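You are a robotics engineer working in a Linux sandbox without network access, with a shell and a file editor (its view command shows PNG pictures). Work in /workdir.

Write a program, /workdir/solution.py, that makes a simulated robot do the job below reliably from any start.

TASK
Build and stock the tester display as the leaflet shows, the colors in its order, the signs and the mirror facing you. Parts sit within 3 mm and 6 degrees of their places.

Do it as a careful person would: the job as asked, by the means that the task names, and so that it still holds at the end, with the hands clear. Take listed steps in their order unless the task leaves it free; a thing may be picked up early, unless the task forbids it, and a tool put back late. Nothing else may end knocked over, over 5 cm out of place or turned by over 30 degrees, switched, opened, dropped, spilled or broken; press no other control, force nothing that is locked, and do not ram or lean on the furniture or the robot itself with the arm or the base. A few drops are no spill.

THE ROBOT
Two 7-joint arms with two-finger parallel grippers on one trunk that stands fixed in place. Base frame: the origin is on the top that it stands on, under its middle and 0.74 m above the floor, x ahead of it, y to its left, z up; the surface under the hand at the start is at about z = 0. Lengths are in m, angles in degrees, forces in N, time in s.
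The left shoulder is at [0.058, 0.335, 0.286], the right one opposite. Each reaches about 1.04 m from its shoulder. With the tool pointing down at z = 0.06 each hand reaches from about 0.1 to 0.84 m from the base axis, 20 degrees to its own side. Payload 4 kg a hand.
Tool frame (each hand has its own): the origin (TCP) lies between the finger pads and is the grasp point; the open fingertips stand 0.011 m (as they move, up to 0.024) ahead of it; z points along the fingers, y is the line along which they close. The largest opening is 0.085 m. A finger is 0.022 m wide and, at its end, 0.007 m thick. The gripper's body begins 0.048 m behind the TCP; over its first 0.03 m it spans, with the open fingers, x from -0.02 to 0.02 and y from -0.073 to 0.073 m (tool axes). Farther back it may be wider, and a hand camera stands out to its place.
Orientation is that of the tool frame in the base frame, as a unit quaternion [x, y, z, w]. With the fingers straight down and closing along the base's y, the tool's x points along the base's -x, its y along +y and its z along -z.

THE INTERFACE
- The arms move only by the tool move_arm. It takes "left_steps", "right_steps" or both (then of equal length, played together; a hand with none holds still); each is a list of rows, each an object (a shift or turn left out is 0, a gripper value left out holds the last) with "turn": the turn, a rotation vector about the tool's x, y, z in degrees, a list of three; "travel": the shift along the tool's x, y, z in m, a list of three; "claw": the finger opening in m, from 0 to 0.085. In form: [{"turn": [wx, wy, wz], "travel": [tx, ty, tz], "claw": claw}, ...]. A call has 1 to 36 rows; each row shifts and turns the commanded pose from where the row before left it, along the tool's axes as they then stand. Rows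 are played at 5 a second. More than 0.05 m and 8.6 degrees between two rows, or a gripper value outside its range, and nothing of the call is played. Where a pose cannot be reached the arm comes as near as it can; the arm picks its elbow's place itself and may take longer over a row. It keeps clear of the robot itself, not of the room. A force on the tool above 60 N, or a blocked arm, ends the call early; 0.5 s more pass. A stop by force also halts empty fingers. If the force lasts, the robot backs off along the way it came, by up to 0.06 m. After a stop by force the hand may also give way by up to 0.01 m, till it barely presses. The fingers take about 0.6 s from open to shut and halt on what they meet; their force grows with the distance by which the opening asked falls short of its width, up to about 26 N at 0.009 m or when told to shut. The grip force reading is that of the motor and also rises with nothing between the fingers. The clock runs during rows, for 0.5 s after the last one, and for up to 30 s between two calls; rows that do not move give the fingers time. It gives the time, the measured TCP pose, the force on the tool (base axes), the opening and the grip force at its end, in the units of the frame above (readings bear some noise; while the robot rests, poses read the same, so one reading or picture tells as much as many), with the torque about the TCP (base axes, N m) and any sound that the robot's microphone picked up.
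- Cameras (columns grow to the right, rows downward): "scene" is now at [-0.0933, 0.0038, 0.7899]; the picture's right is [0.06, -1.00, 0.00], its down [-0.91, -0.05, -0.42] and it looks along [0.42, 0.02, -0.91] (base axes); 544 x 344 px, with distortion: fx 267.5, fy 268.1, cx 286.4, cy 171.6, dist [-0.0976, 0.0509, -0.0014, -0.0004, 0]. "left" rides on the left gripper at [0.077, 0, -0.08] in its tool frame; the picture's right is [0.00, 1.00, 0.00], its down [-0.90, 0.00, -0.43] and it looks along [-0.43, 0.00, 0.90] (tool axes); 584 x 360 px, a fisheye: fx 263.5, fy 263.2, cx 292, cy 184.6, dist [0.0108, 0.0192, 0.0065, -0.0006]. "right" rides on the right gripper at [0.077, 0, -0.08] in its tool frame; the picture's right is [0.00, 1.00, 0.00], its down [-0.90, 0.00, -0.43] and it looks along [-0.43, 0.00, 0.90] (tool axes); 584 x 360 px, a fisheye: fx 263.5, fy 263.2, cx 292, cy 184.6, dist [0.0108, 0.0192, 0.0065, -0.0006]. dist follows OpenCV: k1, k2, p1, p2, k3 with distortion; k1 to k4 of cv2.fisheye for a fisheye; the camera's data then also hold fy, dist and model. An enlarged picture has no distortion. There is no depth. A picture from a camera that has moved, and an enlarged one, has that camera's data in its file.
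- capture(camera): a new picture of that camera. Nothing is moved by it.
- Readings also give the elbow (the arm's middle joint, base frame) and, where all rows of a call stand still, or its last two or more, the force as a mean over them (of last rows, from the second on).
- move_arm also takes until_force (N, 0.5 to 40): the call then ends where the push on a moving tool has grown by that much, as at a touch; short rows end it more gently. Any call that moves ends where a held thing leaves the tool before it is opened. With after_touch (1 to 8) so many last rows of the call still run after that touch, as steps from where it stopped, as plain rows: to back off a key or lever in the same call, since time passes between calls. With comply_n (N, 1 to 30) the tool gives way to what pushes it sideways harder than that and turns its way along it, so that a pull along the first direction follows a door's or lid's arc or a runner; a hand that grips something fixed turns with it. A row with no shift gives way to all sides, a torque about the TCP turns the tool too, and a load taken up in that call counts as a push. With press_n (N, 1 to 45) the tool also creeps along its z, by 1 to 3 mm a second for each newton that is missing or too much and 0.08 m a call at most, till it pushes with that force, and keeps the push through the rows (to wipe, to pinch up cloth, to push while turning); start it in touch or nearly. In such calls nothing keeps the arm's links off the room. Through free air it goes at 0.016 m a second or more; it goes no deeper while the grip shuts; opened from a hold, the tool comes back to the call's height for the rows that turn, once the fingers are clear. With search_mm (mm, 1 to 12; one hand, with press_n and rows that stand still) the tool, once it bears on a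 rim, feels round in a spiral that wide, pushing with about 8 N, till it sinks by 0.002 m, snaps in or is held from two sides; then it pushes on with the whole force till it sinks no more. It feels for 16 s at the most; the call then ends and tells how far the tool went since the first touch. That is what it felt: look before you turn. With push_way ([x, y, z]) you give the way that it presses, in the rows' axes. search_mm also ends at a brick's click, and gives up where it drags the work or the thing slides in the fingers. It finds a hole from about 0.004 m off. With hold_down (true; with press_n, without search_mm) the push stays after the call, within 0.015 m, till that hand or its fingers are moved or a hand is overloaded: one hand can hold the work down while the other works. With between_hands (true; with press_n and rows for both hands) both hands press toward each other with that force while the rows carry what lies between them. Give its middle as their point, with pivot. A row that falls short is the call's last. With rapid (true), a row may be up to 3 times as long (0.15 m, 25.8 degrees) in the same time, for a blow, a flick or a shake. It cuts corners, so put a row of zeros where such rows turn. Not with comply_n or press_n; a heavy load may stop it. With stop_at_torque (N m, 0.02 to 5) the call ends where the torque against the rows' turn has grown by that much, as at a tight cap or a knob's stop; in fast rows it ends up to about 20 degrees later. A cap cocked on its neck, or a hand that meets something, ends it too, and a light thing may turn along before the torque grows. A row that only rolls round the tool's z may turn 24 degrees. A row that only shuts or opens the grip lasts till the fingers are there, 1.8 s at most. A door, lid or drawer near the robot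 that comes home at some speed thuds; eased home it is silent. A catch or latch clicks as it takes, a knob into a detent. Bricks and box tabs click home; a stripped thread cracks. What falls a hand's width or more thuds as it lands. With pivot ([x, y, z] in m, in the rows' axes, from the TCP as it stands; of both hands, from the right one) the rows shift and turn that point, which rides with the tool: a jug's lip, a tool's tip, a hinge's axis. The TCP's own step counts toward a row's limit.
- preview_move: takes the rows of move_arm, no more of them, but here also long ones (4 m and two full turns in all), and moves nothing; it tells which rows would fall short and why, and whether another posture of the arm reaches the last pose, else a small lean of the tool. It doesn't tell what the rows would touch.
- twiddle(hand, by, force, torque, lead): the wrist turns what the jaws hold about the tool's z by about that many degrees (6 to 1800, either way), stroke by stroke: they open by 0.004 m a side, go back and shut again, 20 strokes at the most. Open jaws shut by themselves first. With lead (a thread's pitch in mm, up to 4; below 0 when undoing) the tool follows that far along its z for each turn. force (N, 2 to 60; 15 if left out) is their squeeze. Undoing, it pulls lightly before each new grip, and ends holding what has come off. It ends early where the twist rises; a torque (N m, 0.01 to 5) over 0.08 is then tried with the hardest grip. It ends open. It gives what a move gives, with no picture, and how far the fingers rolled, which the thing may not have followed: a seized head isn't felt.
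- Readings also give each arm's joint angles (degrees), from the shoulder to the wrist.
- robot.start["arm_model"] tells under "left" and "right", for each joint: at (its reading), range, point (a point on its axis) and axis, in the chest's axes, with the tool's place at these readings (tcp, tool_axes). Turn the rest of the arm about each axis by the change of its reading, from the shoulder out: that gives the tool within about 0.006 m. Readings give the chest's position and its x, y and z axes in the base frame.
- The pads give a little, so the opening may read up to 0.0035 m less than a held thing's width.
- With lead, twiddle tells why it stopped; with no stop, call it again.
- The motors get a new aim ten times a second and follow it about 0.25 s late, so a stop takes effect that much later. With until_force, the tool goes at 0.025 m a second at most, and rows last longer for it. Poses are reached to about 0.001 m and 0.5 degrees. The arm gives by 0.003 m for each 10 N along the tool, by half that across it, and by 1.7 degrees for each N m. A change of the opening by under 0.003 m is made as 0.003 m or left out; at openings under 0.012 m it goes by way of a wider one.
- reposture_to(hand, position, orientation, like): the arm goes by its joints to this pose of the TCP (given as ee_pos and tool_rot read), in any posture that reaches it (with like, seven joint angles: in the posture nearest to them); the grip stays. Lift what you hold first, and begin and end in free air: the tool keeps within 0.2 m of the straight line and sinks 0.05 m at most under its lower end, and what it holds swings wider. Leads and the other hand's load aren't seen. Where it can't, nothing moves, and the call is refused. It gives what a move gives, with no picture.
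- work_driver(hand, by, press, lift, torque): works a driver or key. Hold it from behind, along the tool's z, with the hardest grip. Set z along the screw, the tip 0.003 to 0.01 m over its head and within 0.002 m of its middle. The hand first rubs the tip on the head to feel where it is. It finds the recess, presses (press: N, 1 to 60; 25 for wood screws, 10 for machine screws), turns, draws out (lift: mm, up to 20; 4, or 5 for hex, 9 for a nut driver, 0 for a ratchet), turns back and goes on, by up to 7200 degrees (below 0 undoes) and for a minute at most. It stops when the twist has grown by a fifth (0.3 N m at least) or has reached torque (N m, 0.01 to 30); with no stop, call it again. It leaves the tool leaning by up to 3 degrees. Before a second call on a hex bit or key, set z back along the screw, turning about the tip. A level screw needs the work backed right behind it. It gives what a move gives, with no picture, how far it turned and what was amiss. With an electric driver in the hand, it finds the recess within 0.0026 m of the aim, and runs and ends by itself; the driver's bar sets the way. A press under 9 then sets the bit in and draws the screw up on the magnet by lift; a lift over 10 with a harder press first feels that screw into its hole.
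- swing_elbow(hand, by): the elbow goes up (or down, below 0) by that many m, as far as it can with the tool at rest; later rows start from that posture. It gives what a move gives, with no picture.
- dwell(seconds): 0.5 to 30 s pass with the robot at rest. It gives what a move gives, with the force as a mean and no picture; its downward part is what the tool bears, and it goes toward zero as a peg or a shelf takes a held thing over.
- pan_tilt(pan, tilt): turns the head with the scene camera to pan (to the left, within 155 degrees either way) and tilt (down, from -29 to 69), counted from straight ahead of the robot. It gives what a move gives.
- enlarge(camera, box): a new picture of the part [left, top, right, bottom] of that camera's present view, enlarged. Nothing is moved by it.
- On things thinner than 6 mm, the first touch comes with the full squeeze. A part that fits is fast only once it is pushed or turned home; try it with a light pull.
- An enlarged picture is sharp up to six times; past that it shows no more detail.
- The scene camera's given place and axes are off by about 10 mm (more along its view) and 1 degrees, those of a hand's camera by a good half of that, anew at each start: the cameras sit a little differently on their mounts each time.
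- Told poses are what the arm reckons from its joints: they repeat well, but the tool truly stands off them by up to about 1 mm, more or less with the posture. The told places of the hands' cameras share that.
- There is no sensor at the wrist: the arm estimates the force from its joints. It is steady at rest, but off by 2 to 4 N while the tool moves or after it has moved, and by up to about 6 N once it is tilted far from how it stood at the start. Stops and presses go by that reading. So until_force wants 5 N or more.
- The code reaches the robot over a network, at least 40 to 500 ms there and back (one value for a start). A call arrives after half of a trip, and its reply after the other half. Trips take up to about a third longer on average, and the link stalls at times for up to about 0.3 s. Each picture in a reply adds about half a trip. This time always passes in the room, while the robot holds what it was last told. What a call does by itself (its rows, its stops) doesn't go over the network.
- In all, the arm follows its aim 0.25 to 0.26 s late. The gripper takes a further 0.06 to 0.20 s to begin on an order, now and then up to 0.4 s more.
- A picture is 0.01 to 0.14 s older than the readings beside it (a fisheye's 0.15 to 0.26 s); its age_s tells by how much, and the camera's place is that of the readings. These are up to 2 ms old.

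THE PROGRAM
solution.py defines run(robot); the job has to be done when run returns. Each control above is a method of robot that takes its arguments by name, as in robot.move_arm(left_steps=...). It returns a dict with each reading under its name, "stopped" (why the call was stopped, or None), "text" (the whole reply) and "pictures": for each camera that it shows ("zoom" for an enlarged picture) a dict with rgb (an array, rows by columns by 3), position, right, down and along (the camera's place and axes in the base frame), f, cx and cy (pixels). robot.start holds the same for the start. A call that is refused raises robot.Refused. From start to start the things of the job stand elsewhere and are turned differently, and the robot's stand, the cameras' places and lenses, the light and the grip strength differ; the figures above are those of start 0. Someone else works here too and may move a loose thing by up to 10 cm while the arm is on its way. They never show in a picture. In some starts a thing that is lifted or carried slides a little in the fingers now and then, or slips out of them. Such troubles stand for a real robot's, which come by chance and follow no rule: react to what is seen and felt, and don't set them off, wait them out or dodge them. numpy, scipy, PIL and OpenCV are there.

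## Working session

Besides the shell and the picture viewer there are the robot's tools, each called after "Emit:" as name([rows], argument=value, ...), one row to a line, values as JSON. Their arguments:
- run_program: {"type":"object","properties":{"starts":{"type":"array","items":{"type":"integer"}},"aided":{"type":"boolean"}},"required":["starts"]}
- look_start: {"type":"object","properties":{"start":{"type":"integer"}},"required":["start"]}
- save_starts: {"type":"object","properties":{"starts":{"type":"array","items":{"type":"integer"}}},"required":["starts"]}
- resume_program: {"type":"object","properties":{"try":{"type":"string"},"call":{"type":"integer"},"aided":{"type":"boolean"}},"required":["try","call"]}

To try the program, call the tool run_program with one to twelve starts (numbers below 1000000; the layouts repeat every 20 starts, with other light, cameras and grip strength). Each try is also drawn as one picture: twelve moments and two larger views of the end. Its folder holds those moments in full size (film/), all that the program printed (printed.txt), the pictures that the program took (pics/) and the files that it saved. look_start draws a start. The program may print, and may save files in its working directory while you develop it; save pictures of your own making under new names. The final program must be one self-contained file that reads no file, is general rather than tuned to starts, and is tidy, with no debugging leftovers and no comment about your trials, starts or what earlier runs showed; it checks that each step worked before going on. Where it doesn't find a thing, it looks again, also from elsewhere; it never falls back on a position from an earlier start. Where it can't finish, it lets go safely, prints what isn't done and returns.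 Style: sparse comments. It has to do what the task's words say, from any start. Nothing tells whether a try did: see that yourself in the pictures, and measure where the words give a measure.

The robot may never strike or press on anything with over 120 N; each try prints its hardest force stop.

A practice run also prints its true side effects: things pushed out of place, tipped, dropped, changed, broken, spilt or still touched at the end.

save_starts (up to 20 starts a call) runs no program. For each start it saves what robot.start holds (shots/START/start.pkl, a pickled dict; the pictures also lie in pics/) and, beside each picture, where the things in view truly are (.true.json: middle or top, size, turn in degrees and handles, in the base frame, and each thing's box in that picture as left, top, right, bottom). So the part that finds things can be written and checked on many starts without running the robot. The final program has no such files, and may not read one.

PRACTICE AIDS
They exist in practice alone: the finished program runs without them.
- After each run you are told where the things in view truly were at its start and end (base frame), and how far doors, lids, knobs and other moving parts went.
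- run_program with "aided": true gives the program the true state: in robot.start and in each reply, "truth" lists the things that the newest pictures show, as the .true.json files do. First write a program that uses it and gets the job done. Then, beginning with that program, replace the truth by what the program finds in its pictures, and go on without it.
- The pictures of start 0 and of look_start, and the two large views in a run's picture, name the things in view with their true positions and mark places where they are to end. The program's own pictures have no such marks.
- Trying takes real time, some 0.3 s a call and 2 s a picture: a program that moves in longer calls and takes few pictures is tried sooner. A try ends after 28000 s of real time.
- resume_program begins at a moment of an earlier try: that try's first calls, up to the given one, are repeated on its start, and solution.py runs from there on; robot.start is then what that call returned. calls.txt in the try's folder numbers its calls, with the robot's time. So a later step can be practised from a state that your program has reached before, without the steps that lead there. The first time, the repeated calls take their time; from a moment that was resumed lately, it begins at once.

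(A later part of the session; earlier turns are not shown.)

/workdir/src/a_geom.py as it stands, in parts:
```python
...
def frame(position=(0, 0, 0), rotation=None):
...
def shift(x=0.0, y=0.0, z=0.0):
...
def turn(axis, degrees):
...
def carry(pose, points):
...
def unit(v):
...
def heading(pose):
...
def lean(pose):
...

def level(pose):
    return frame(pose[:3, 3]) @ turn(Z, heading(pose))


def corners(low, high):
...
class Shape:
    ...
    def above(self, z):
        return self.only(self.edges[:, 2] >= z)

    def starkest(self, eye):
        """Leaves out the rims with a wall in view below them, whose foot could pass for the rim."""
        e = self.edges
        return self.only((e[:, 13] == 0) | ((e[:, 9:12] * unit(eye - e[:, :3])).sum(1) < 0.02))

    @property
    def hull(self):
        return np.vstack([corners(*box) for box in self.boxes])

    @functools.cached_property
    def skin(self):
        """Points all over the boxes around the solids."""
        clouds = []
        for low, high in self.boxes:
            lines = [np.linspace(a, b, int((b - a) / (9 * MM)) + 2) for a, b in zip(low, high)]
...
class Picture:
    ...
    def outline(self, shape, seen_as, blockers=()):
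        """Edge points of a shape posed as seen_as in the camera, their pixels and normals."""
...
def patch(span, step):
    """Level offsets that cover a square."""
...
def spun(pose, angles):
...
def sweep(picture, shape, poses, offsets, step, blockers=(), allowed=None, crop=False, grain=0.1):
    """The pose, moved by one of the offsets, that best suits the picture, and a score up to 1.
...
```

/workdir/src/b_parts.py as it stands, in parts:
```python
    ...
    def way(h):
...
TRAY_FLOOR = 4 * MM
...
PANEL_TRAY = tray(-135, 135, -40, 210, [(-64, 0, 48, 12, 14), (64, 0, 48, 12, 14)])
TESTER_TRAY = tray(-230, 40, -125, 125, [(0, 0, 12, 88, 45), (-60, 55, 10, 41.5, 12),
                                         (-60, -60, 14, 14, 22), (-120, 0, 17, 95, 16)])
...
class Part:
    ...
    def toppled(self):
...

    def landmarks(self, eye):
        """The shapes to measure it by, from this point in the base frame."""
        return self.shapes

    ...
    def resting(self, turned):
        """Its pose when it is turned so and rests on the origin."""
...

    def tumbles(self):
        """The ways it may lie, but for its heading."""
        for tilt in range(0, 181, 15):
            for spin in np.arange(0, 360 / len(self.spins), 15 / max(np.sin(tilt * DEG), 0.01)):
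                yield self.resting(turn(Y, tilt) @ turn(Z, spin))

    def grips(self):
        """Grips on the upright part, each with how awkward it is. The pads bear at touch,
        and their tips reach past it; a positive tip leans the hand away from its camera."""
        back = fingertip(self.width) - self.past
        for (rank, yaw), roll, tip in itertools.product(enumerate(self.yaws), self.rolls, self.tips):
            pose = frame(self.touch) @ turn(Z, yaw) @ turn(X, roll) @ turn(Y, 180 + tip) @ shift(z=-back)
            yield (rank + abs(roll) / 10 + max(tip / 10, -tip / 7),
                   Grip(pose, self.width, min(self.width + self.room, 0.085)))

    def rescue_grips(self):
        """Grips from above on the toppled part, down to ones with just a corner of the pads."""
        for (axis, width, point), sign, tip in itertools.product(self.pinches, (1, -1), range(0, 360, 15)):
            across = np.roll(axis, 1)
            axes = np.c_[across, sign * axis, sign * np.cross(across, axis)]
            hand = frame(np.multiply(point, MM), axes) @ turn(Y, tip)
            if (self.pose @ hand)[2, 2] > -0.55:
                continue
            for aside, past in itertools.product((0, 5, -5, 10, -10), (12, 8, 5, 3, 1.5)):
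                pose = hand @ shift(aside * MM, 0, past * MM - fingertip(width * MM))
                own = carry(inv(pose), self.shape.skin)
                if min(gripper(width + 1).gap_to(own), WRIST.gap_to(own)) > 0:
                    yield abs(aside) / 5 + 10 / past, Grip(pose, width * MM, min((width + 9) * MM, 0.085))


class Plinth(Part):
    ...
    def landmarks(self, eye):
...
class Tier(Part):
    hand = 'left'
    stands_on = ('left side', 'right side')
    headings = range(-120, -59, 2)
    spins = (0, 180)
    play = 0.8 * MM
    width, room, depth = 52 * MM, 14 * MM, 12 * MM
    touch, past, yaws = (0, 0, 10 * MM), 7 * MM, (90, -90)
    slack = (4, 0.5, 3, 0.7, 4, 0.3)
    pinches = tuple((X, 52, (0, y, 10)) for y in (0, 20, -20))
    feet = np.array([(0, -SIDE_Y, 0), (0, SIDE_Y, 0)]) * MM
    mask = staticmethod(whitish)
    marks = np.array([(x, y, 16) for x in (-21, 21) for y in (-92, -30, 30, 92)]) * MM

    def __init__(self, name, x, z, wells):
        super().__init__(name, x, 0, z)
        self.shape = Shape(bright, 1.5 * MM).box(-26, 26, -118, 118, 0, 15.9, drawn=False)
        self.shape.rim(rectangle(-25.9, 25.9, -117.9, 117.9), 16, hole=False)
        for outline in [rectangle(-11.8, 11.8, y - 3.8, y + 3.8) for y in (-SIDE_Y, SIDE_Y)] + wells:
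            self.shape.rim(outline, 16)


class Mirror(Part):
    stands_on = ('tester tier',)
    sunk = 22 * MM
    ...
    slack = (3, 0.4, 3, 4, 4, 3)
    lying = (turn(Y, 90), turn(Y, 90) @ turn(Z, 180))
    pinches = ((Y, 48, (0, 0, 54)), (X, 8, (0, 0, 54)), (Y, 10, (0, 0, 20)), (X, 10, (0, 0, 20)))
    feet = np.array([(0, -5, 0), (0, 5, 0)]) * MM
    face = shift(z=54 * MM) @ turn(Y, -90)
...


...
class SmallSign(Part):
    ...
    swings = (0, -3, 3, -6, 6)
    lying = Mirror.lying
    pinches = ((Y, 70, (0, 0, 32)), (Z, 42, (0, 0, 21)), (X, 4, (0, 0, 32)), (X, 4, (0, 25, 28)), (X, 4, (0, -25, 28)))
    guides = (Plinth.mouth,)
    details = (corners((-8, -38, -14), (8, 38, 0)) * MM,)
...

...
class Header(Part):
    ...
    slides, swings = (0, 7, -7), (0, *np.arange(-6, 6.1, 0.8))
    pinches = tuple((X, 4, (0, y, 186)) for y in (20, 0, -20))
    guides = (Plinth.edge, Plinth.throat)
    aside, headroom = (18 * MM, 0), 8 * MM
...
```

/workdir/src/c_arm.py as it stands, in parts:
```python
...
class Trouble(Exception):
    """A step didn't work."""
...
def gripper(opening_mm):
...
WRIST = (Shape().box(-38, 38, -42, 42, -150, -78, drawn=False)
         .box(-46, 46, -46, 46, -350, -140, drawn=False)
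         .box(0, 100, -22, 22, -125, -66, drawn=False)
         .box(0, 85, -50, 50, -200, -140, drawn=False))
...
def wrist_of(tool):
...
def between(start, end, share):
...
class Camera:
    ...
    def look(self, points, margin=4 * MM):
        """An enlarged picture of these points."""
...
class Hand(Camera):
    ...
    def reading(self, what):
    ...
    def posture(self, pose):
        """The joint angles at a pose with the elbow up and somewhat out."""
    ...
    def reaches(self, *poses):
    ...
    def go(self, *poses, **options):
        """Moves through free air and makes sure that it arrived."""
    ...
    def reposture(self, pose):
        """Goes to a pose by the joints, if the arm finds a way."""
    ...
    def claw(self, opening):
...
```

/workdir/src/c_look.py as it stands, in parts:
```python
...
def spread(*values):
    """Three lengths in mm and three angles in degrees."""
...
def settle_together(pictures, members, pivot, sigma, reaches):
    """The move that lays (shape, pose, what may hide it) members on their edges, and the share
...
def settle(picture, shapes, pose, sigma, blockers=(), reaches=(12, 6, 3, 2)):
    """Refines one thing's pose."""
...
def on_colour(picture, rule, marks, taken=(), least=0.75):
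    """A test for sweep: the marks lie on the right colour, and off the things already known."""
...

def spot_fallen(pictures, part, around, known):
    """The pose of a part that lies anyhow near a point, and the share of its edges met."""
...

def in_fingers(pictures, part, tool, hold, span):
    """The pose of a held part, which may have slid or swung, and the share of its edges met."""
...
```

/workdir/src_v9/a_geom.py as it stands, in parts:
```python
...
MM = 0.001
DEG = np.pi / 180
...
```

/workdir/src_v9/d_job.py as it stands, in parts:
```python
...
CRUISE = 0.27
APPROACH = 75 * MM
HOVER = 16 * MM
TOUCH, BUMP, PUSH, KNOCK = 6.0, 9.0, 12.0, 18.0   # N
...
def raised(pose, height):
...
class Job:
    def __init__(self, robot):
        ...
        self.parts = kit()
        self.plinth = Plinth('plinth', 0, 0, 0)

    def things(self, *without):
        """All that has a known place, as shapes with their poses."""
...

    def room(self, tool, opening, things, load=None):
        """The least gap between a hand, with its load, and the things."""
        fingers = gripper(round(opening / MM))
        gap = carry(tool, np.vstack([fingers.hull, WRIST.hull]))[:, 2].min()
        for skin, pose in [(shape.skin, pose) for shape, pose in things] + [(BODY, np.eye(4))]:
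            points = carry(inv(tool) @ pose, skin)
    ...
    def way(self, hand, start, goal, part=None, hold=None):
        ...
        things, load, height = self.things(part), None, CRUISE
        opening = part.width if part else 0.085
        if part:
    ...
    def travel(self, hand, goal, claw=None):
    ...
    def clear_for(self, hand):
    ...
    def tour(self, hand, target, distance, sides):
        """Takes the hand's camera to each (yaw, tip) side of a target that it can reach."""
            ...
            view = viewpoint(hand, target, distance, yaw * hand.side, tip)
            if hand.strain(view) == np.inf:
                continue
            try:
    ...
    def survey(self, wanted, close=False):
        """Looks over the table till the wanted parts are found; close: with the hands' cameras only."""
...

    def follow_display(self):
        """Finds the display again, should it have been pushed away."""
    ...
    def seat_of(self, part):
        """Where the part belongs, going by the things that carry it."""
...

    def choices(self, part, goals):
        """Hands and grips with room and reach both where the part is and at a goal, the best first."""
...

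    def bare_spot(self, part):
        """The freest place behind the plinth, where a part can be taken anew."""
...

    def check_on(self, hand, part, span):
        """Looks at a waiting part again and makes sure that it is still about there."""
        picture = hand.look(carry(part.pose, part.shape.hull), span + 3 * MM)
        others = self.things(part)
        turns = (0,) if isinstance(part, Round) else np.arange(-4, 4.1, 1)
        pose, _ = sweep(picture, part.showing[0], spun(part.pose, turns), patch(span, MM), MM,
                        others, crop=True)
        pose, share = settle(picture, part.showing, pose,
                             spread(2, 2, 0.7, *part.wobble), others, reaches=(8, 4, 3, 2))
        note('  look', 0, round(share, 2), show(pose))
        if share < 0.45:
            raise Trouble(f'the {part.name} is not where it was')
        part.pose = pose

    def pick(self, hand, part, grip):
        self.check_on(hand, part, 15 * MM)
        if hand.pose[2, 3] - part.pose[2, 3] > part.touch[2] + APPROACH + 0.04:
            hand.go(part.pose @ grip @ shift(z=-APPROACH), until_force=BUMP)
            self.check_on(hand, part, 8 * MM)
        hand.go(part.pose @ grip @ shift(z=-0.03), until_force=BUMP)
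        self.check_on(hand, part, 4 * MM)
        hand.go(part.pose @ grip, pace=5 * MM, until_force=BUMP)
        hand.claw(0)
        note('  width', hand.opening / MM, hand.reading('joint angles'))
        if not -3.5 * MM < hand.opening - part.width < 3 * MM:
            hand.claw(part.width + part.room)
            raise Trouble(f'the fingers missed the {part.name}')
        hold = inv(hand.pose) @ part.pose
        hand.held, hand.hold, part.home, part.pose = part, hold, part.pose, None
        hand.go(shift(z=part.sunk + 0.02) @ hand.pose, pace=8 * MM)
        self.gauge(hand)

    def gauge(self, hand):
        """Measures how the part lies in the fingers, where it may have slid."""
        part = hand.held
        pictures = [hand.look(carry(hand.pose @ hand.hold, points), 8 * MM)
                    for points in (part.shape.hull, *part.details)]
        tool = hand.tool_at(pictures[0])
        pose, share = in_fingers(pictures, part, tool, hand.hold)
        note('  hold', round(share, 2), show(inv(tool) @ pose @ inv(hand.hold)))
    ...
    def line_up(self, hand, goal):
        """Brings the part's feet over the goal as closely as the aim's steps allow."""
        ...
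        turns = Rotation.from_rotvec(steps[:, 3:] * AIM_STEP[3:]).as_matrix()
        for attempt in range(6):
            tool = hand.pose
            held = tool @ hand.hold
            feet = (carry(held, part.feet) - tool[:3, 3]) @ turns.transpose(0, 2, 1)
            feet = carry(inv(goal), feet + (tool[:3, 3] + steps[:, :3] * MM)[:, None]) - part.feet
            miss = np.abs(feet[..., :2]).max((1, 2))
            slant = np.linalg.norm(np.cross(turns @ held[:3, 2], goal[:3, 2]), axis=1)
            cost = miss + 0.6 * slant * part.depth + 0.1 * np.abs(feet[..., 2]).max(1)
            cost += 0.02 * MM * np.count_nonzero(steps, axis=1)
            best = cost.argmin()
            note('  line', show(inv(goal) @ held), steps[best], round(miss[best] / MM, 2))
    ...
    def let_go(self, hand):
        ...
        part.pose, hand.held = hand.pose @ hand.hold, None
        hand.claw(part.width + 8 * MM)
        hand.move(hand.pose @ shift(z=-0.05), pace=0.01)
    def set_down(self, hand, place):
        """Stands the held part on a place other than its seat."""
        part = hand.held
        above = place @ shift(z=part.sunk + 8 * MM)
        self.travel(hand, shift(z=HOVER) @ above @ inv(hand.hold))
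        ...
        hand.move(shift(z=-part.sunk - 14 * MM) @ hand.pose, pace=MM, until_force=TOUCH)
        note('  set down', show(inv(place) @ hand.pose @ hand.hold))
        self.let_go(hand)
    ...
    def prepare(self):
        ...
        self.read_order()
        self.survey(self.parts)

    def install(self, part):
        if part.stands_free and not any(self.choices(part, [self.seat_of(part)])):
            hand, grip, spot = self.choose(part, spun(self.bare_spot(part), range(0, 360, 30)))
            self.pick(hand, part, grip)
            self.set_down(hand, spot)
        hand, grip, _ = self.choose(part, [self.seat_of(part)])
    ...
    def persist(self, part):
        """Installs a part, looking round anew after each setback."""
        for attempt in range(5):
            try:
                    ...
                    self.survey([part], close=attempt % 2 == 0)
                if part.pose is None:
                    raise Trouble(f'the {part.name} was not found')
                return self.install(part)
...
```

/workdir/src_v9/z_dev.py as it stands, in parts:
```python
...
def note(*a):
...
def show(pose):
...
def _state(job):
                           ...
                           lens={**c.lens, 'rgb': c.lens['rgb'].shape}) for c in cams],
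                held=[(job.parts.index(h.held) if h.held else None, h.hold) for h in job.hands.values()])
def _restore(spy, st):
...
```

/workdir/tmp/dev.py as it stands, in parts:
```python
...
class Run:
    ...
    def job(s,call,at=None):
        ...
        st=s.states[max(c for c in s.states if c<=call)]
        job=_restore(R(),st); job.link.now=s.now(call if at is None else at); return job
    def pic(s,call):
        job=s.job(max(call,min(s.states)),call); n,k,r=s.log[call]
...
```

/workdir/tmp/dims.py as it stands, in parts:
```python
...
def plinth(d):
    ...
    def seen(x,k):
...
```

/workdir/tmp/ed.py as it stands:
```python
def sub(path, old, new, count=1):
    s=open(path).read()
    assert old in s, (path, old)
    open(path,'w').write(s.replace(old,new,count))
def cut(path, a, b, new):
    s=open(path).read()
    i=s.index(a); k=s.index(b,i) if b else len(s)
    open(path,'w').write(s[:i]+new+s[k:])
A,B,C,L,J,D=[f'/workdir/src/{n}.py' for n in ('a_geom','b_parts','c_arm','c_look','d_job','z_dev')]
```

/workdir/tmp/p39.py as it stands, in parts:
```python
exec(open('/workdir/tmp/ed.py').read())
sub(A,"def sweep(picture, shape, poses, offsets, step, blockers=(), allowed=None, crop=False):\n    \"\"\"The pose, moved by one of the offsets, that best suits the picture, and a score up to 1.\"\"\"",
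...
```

View /workdir/tmp/a.png

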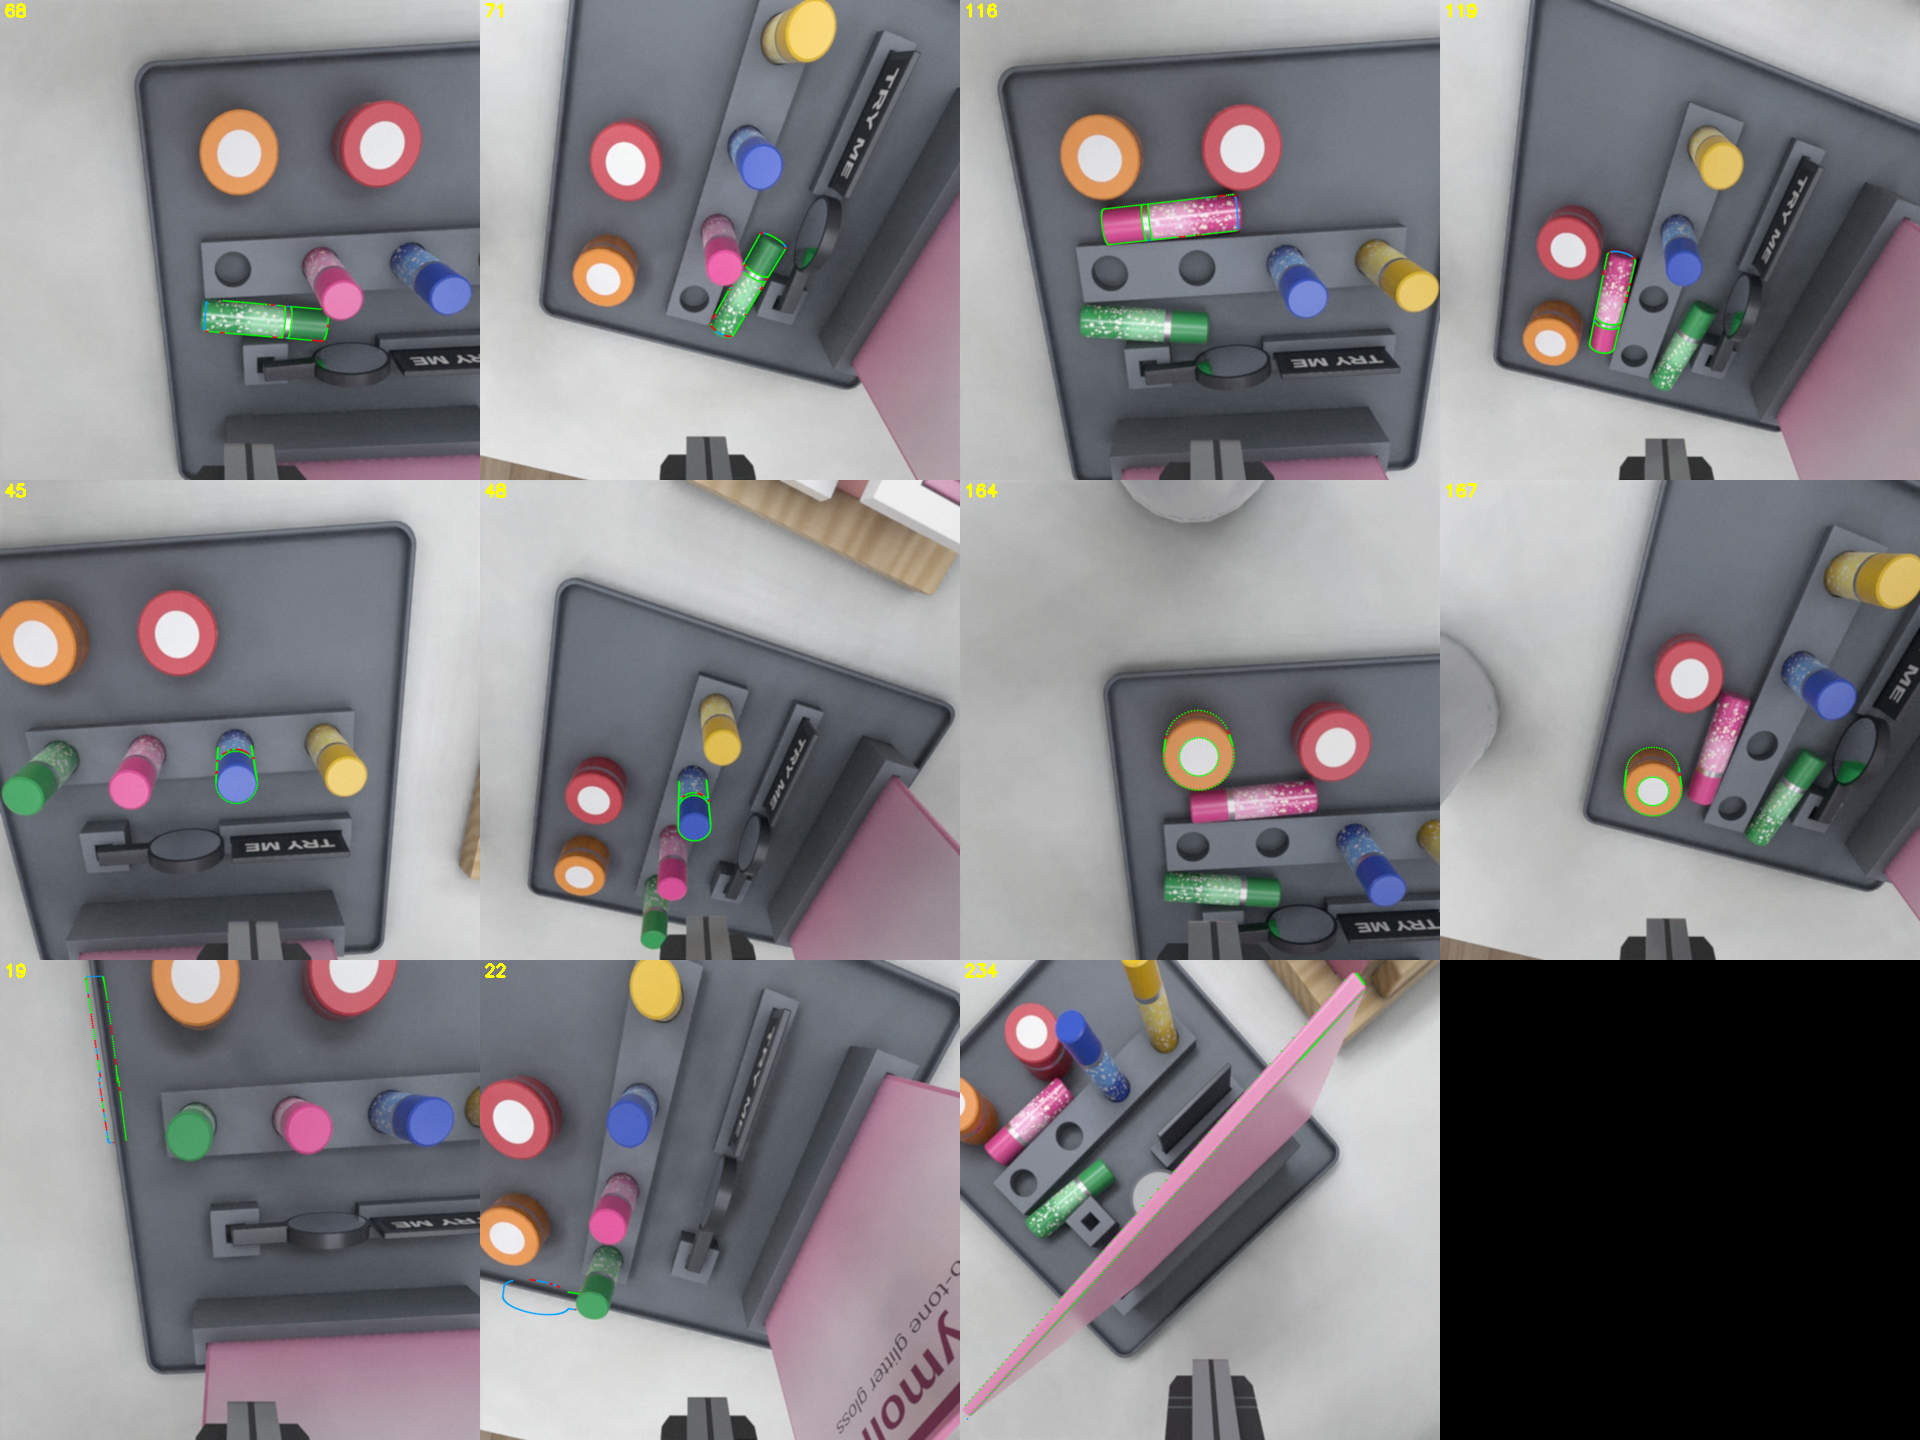

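```bash
cd /workdir && cat > tmp/p40.py <<'E'
exec(open('/workdir/tmp/ed.py').read())
cut(B,"    @property\n    def toppled(self):","    def landmarks(self, eye):\n        \"\"\"The shapes","")
cut(B,"    def tumbles(self):","    def grips(self):","""    def tumbles(self):
        \"\"\"Groups of ways that it may have come to lie; one without pinches is sought near upright.\"\"\"
        if not self.pinches:
            for tilt in range(-30, 31, 6):
                yield spun(self.resting(turn(X, tilt)), self.headings)
            return
        for tilt, half in itertools.product(range(0, 181, 15), (0, 180)):
            for spin in np.arange(0, 360 / len(self.spins), 15 / max(np.sin(tilt * DEG), 0.01)):
                yield spun(self.resting(turn(Y, tilt) @ turn(Z, spin)), range(half, half + 180, 10))

""")
sub(B,"""    def rescue_grips(self):
        \"\"\"Grips from above on the toppled part,""","""    def rescue_grips(self, lying):
        \"\"\"Grips from above on the part as it lies,""")
sub(B,"(self.pose @ hand)[2, 2]","(lying @ hand)[2, 2]")
sub(B,"10 / past, Grip","20 / past, Grip")
sub(B,"""    pinches = tuple((X, 52, (0, y, 10)) for y in (0, 20, -20))
""","")
cut(B,"    lying = (turn(Y, 90), turn(Y, 90) @ turn(Z, 180))","    feet = np.array([(0, -5, 0)","")
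cut(B,"    lying = Mirror.lying","    guides = (Plinth.mouth,)","")
sub(B,"""    pinches = tuple((X, 4, (0, y, 186)) for y in (20, 0, -20))
""","")
sub(A,"def level(pose):","""def toppled(pose):
    return lean(pose) > 5


def level(pose):""")

cut(L,"def spot_fallen(","def in_fingers(","""def spot_fallen(pictures, part, around, known, trays):
    \"\"\"The pose of a part that lies anyhow near a point, and the share of its edges met.\"\"\"
    def fitted(pose, pictures, reaches):
        move, share = settle_together(pictures, [(shape, pose, known + trays) for shape in part.shapes],
                                      frame(carry(pose, part.middle)), spread(10, 10, 15, 10, 10, 10), reaches)
        return move @ pose, share

    def merit(found):
        pose, share = found
        if any(np.linalg.norm(carry(pose, part.middle) - carry(place, part.middle)) < 15 * MM for _, place in known):
            return -np.inf
        return (share - 0.4) * sum(len(picture.outline(shape, inv(picture.pose) @ pose, known + trays)[0])
                                   for picture in pictures for shape in part.shapes)

    starts = [pose for pose in (part.pose, part.home) if pose is not None]
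    offsets = patch(0.11, 4 * MM) + (*around, TRAY_FLOOR)
    for picture in pictures[:2] if part.mask else ():
        allowed = on_colour(picture, part.mask, part.marks, known, 0.45)
        rough = [sweep(picture, part.shape, poses, offsets, 4 * MM, allowed=allowed, grain=10)
                 for poses in part.tumbles()]
        starts += [fitted(pose, [picture], (24, 12, 6))[0]
                   for pose, _ in heapq.nlargest(16, rough, key=lambda found: found[1])]
    best = max((fitted(pose, pictures, (18, 10, 5, 3, 2)) for pose in starts), key=merit)
    return best if merit(best) > 0 else (best[0], 0.0)


""")

sub(J,"""        self.plinth = Plinth('plinth', 0, 0, 0)
""","""        self.plinth = Plinth('plinth', 0, 0, 0)
        self.trays = []
""")
sub(J,"""    def room(self, tool, opening, things, load=None):
        \"\"\"The least gap between a hand, with its load, and the things.\"\"\"
        fingers = gripper(round(opening / MM))
        gap = carry(tool, np.vstack([fingers.hull, WRIST.hull]))[:, 2].min()
""","""    def room(self, tool, opening, things, load=None, floor=0.0):
        \"\"\"The least gap between a hand, with its load, and the things.\"\"\"
        fingers = gripper(round(opening / MM))
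        gap = carry(tool, np.vstack([fingers.hull, WRIST.hull]))[:, 2].min() - floor
""")
sub(J,"opening = part.width if part else 0.085","opening = hand.opening if part else 0.085")
sub(J,"            if hand.strain(view) == np.inf:\n","            if hand.strain(view) == np.inf or self.room(view, hand.opening, self.things()) < 14 * MM:\n")
sub(J,"    def follow_display(self):","""    def place_trays(self):
        \"\"\"Works out where the trays are from what stands in their holders.\"\"\"
        sides, header = [p.pose for p in self.parts if isinstance(p, Side)], self.parts[-1].pose
        if all(pose is not None for pose in (*sides, header)):
            self.trays = [(PANEL_TRAY, between(*sides, 0.5)), (TESTER_TRAY, header)]

    def seek(self, part):
        \"\"\"Looks closely round where a part fell or was last seen. Tells whether it is there.\"\"\"
        around = part.fell_at if part.pose is None else carry(part.pose, part.middle)[:2]
        if around is None:
            return False
        size, middle = np.ptp(part.shape.hull, axis=0), np.r_[around, part.middle[2]]
        hands = sorted(self.hands.values(), key=lambda hand: -hand.side * around[1])
        for hand in hands:
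            hand.claw(0.085)
        sides = ((0, 0), (70, -15), (0, 25), (0, -20), (-40, 10), (40, 20), (90, 15))
        tours = (self.tour(hand, middle, 0.27 + np.linalg.norm(size), sides) for hand in hands)
        region = middle + corners(-size / 2 - (0.09, 0.09, 0), size / 2 + (0.09, 0.09, 0))
        pictures = [camera.look(region) for camera in itertools.islice(itertools.chain(*tours), 3)]
        if not pictures:
            return False
        others = self.things(part)
        for index, (shape, pose) in enumerate(self.trays):
            move, share = settle_together(pictures, [(shape, pose, others)], pose,
                                          spread(3, 3, 0.3, 0.05, 0.05, 1), (10, 6, 3, 2))
            note('  tray', round(share, 2), show(inv(pose) @ move @ pose))
            if share > 0.4:
                self.trays[index] = shape, move @ pose
        pose, share = spot_fallen(pictures, part, around, others, self.trays)
        note('  sought', round(share, 2), carry(pose, part.middle) / MM, 'lean', round(lean(pose), 1), pose[:3, 2])
        if share > 0.55:
            part.pose = pose
        return share > 0.55

    def follow_display(self):""")

cut(J,"    def choices(self, part, goals):","    def bare_spot(","""    def choices(self, part, start, goals):
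        \"\"\"Hands and grips with room and reach both at the start and at a goal, the best first.\"\"\"
        def strain(hand, tool):
            if carry(inv(self.plinth.pose), wrist_of(tool))[0] > 0.24:
                return np.inf
            return max(hand.strain(tool), hand.strain(raised(tool, CRUISE)))

        def clearance(pose, grip):
            return min(self.room(pose @ grip.pose @ shift(z=-back), opening, things, floor=floor)
                       for back, opening in ((0, grip.width), (0, grip.opening), (APPROACH, grip.opening)))

        things, queue = self.things(part) + (self.trays if toppled(start) else []), []
        floor = np.clip(carry(start, part.shape.hull)[:, 2].min(), 0, TRAY_FLOOR)
        poses, grips = [start @ turn(Z, spin) for spin in part.spins], part.grips()
        if toppled(start) and part.pinches:
            poses, grips = [start], [g for g in part.rescue_grips(start) if clearance(start, g[1]) > MM]
        for (awkward, grip), hand in itertools.product(grips, self.hands.values()):
            starts = [(strain(hand, pose @ grip.pose), pose) for pose in poses]
            for goal in goals if any(here < np.inf for here, _ in starts) else ():
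                tool = goal @ grip.pose
                cost = awkward + 4 * (hand.name != part.hand) + strain(hand, tool)
                gap = self.room(tool, grip.width + 8 * MM, things) if cost < np.inf else 0
                for here, pose in starts if gap > MM else ():
                    twist = abs((heading(pose @ grip.pose) - heading(tool) + 180) % 360 - 180)
                    total = cost + max(0, 4 - gap / MM) + here + twist / 200
                    if total < np.inf:
                        queue.append((total, len(queue), False, hand, pose, grip, goal))
        heapq.heapify(queue)
        while queue:
            cost, index, checked, hand, pose, grip, goal = heapq.heappop(queue)
            if any(np.linalg.norm(wrist_of(pose @ grip.pose) - point) < 0.04 for point in part.barred):
                continue
            if checked:
                yield hand, pose, grip, goal
            elif (gap := clearance(pose, grip)) > MM:
                heapq.heappush(queue, (cost + max(0, 7 - gap / MM), index, True, hand, pose, grip, goal))

    def choose(self, part, goals):
        \"\"\"Brings a hand over the part, for the best grip that the arm can play through.\"\"\"
        for hand, pose, grip, goal in itertools.islice(self.choices(part, part.pose, goals), 6):
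            tool, end = pose @ grip.pose, goal @ grip.pose
            near, lifted = tool @ shift(z=-APPROACH), shift(z=part.sunk + 0.02) @ tool
            hover = shift(z=part.depth + HOVER) @ end
            note('  grip', hand.name, 'yaw', round(heading(tool) % 360 - 180), round(heading(hover) % 360 - 180), 'lean', round(180 - lean(tool)), round(180 - lean(end)), 'w', grip.width, carry(inv(tool) @ pose, part.middle) / MM, hand.posture(tool).round(), hand.posture(end).round())
            self.clear_for(hand)
            with contextlib.suppress(Trouble):
                self.travel(hand, raised(near, CRUISE), claw=grip.opening)
                if hand.awry:
                    hand.reposture(hand.pose)
                if hand.reaches(near, tool, *self.way(hand, lifted, hover, part, inv(grip.pose)), end):
                    part.pose = pose
                    return hand, grip, goal
            note('TROUBLE in choose')
            part.barred.append(wrist_of(tool))
        raise Trouble(f'the {part.name} is out of reach')

""")
cut(J,"    def check_on(self, hand, part, span):","    def gauge(self, hand):","""    def check_on(self, hand, part, span):
        \"\"\"Looks at a waiting part again and makes sure that it is still about there.\"\"\"
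        picture = hand.look(carry(part.pose, part.shape.hull), span + 3 * MM)
        shapes, others, sigma = part.showing, self.things(part), spread(2, 2, 0.7, *part.wobble)
        turns = (0,) if isinstance(part, Round) else range(-4, 5)
        if toppled(part.pose):
            shapes, others, sigma = part.shapes, others + self.trays, spread(2, 2, 1, 1, 1, 3)
        pose, _ = sweep(picture, shapes[0], spun(part.pose, turns), patch(span, MM), MM, others, crop=True)
        pose, share = settle(picture, shapes, pose, sigma, others, reaches=(8, 4, 3, 2))
        note('  look', 0, round(share, 2), show(pose))
        if share < 0.45:
            raise Trouble(f'the {part.name} is not where it was')
        part.pose = pose

    def pick(self, hand, part, grip):
        def short_by(distance):
            return part.pose @ grip.pose @ shift(z=-distance)

        if toppled(part.pose):
            part.barred.append(wrist_of(short_by(0)))
        self.check_on(hand, part, 15 * MM)
        if hand.pose[2, 3] > short_by(APPROACH)[2, 3] + 0.03:
            hand.go(short_by(APPROACH), until_force=BUMP)
            self.check_on(hand, part, 8 * MM)
        hand.go(short_by(0.03), until_force=BUMP)
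        self.check_on(hand, part, 4 * MM)
        hand.go(short_by(0), pace=5 * MM, until_force=BUMP)
        hand.claw(0)
        note('  width', hand.opening / MM, hand.reading('joint angles'))
        if not -3.5 * MM < hand.opening - grip.width < 3 * MM:
            hand.claw(grip.opening)
            raise Trouble(f'the fingers missed the {part.name}')
        hand.held, hand.hold, hand.span = part, inv(hand.pose) @ part.pose, grip.width
        part.home, part.pose = part.pose, None
        hand.go(shift(z=part.sunk + 0.02) @ hand.pose, pace=8 * MM)
        self.gauge(hand)

""")
sub(J,"in_fingers(pictures, part, tool, hand.hold)","in_fingers(pictures, part, tool, hand.hold, hand.span)")
sub(J,"hand.claw(part.width + 8 * MM)","hand.claw(hand.span + 8 * MM)")
cut(J,"        above = place @ shift(z=part.sunk + 8 * MM)","        note('  set down'","""        above = shift(z=part.sunk + 8 * MM) @ place
        self.travel(hand, shift(z=HOVER) @ above @ inv(hand.hold))
        self.gauge(hand)
        hand.go(above @ inv(hand.hold), pace=5 * MM, until_force=BUMP)
        if not toppled(place):
            self.line_up(hand, above)
        hand.move(shift(z=-part.sunk - 14 * MM) @ hand.pose, pace=MM, until_force=TOUCH)
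""")
sub(J,"\"\"\"Stands the held part on a place other than its seat.\"\"\"","\"\"\"Puts the held part on a place other than its seat.\"\"\"")
sub(J,"        self.survey(self.parts)\n","        self.survey(self.parts)\n        self.place_trays()\n")
cut(J,"    def install(self, part):","        self.pick(hand, part, grip)\n        self.insert","""    def needs_new_grip(self, part):
        if toppled(part.pose) and part.stands_free:
            return True
        movable = part.stands_free or (toppled(part.pose) and part.lying)
        return movable and not any(self.choices(part, part.pose, [self.seat_of(part)]))

    def move_aside(self, part):
        \"\"\"Stands a part on the bare table, or lays it there so that it can be stood up next.\"\"\"
        spot = self.bare_spot(part)
        places = spun(spot, range(0, 360, 30)) if part.stands_free else [self.seat_of(part)]
        if not any(self.choices(part, part.pose, places)):
            ways = [pose for way in part.lying for pose in spun(spot @ part.resting(way), range(0, 360, 45))]
            places = [pose for pose in ways if any(self.choices(part, pose, places))]
        hand, grip, place = self.choose(part, places)
        self.pick(hand, part, grip)
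        self.set_down(hand, place)

    def install(self, part):
        for _ in range(2):
            if self.needs_new_grip(part):
                self.move_aside(part)
        hand, grip, _ = self.choose(part, [self.seat_of(part)])
""")
cut(J,"        for attempt in range(5):","                if part.pose is None:\n                    raise","""        for attempt in range(6):
            try:
                if attempt or part.pose is None:
                    self.clear_for(None)
                    self.follow_display()
                    disturbed = attempt > 1 or part.home is not None
                    if not (disturbed and self.seek(part)):
                        self.clear_for(None)
                        self.survey([part], close=attempt % 2 == 0)
""")
# dev wrapper: trays in the saved state
sub(D,"                held=[(job","                trays=[p for _, p in job.trays], spans=[h.span for h in job.hands.values()],\n                held=[(job")
sub(D,"    return job\n","""    job.trays = list(zip((PANEL_TRAY, TESTER_TRAY), st.get('trays', [])))
    if not job.trays:
        ps = [p.pose if not p.fitted else p.home for p in (*job.parts[:2], job.parts[-1])]
        if all(p is not None for p in ps): job.trays = [(PANEL_TRAY, between(*ps[:2], 0.5)), (TESTER_TRAY, ps[2])]
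    for h, s in zip(job.hands.values(), st.get('spans', [])): h.span = s
    return job
""")
E
python tmp/p40.py && cat > tmp/t4.py <<'E'
# offline: plan the rescue of lying parts
exec(open('/workdir/tmp/dev.py').read())
import time
def lying(part,mid,axis):
    z=unit(np.array(axis,float)); y=unit(np.cross(Z,z)); R=np.c_[np.cross(y,z),y,z]
    return frame(np.array(mid)*MM-R@part.middle,R)
def describe(job,part,c):
    hand,pose,grip,goal=c; tool=pose@grip.pose
    return '%s w %d lean %d->%d mid in tool %s goal z %s'%(hand.name,grip.width*1000,180-lean(tool),180-lean(goal@grip.pose),carry(inv(tool)@pose,part.middle)*1000,goal[:3,2])
def plan(job,part):
    spot=job.plinth.pose@shift(0.16,0)
    for step in range(3):
        t=time.time()
        if not job.needs_new_grip(part):
            c=next(job.choices(part,part.pose,[job.seat_of(part)]),None); print('   final',c and describe(job,part,c),'%.0f s'%(time.time()-t)); return bool(c)
        places=spun(spot,range(0,360,30)) if part.stands_free else [job.seat_of(part)]
        if not any(job.choices(part,part.pose,places)):
            ways=[pose for way in part.lying for pose in spun(spot@part.resting(way),range(0,360,45))]
            places=[pose for pose in ways if any(job.choices(part,pose,places))]
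        c=next(job.choices(part,part.pose,places),None)
        print('   stage',len(places),c and describe(job,part,c),'%.0f s'%(time.time()-t),flush=True)
        if not c: return False
        part.pose=c[3]
if __name__=='__main__':
  R0=Run('018_start49')
  for name,mid,axis in (('tester 3',[319.7,-306.7,13.6],[.08,1,0]),('tester 1',[256.1,-291.2,14.5],[.11,-.99,0])):
    job=R0.job(140); P={p.name:p for p in job.parts}; P['mirror'].pose=job.seat_of(P['mirror'])
    part=P[name]; part.pose=lying(part,mid,axis); print(name); plan(job,part)
  R=Run('020_start1004'); job=R.job(294); P={p.name:p for p in job.parts}; part=P['pot 2']
  part.pose=lying(part,[212,-360,24],[-.7,-.7,0]); print('pot'); plan(job,part)
E
timeout 570 python tmp/t4.py
```

```text
tester 3
   stage 0 None 184 s
tester 1
   stage 0 None 195 s
pot
   stage 2 right w 40 lean 30->30 mid in tool [15.2  -0.   14.53] goal z [-0.  1.  0.] 180 s
```

```bash
cd /workdir && ls && wc -l src/*.py src_v9/*.py && cat build.sh final.sh
```

```text
build.sh
final.sh
pics
runs
shots
solution.py
src
src_v1
src_v2
src_v3
src_v4
src_v5
src_v6
src_v7
src_v8
src_v9
start0
tmp
   390 src/a_geom.py
   351 src/b_parts.py
   250 src/c_arm.py
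   132 src/c_look.py
   630 src/d_job.py
    95 src/z_dev.py
   384 src_v9/a_geom.py
   299 src_v9/b_parts.py
   247 src_v9/c_arm.py
   107 src_v9/c_look.py
   563 src_v9/d_job.py
    89 src_v9/z_dev.py
  3537 total
#!/bin/sh
cd /workdir && cat src/a_geom.py src/b_parts.py src/c_arm.py src/c_look.py src/d_job.py $1 src/z_dev.py > solution.py && python -m pyflakes solution.py 2>/dev/null; python -c "import ast;ast.parse(open('/workdir/solution.py').read())"
#!/bin/sh
# the tidy build: no notes, no dev wrapper
cd /workdir && cat src/a_geom.py src/b_parts.py src/c_arm.py src/c_look.py src/d_job.py | grep -v -E "^\s*(if .*: )?note\(" > ${1:-solution.py} && python -c "import ast,sys;ast.parse(open('${1:-solution.py}').read())" && ! grep -n -E "note\(|show\(" ${1:-solution.py}
```

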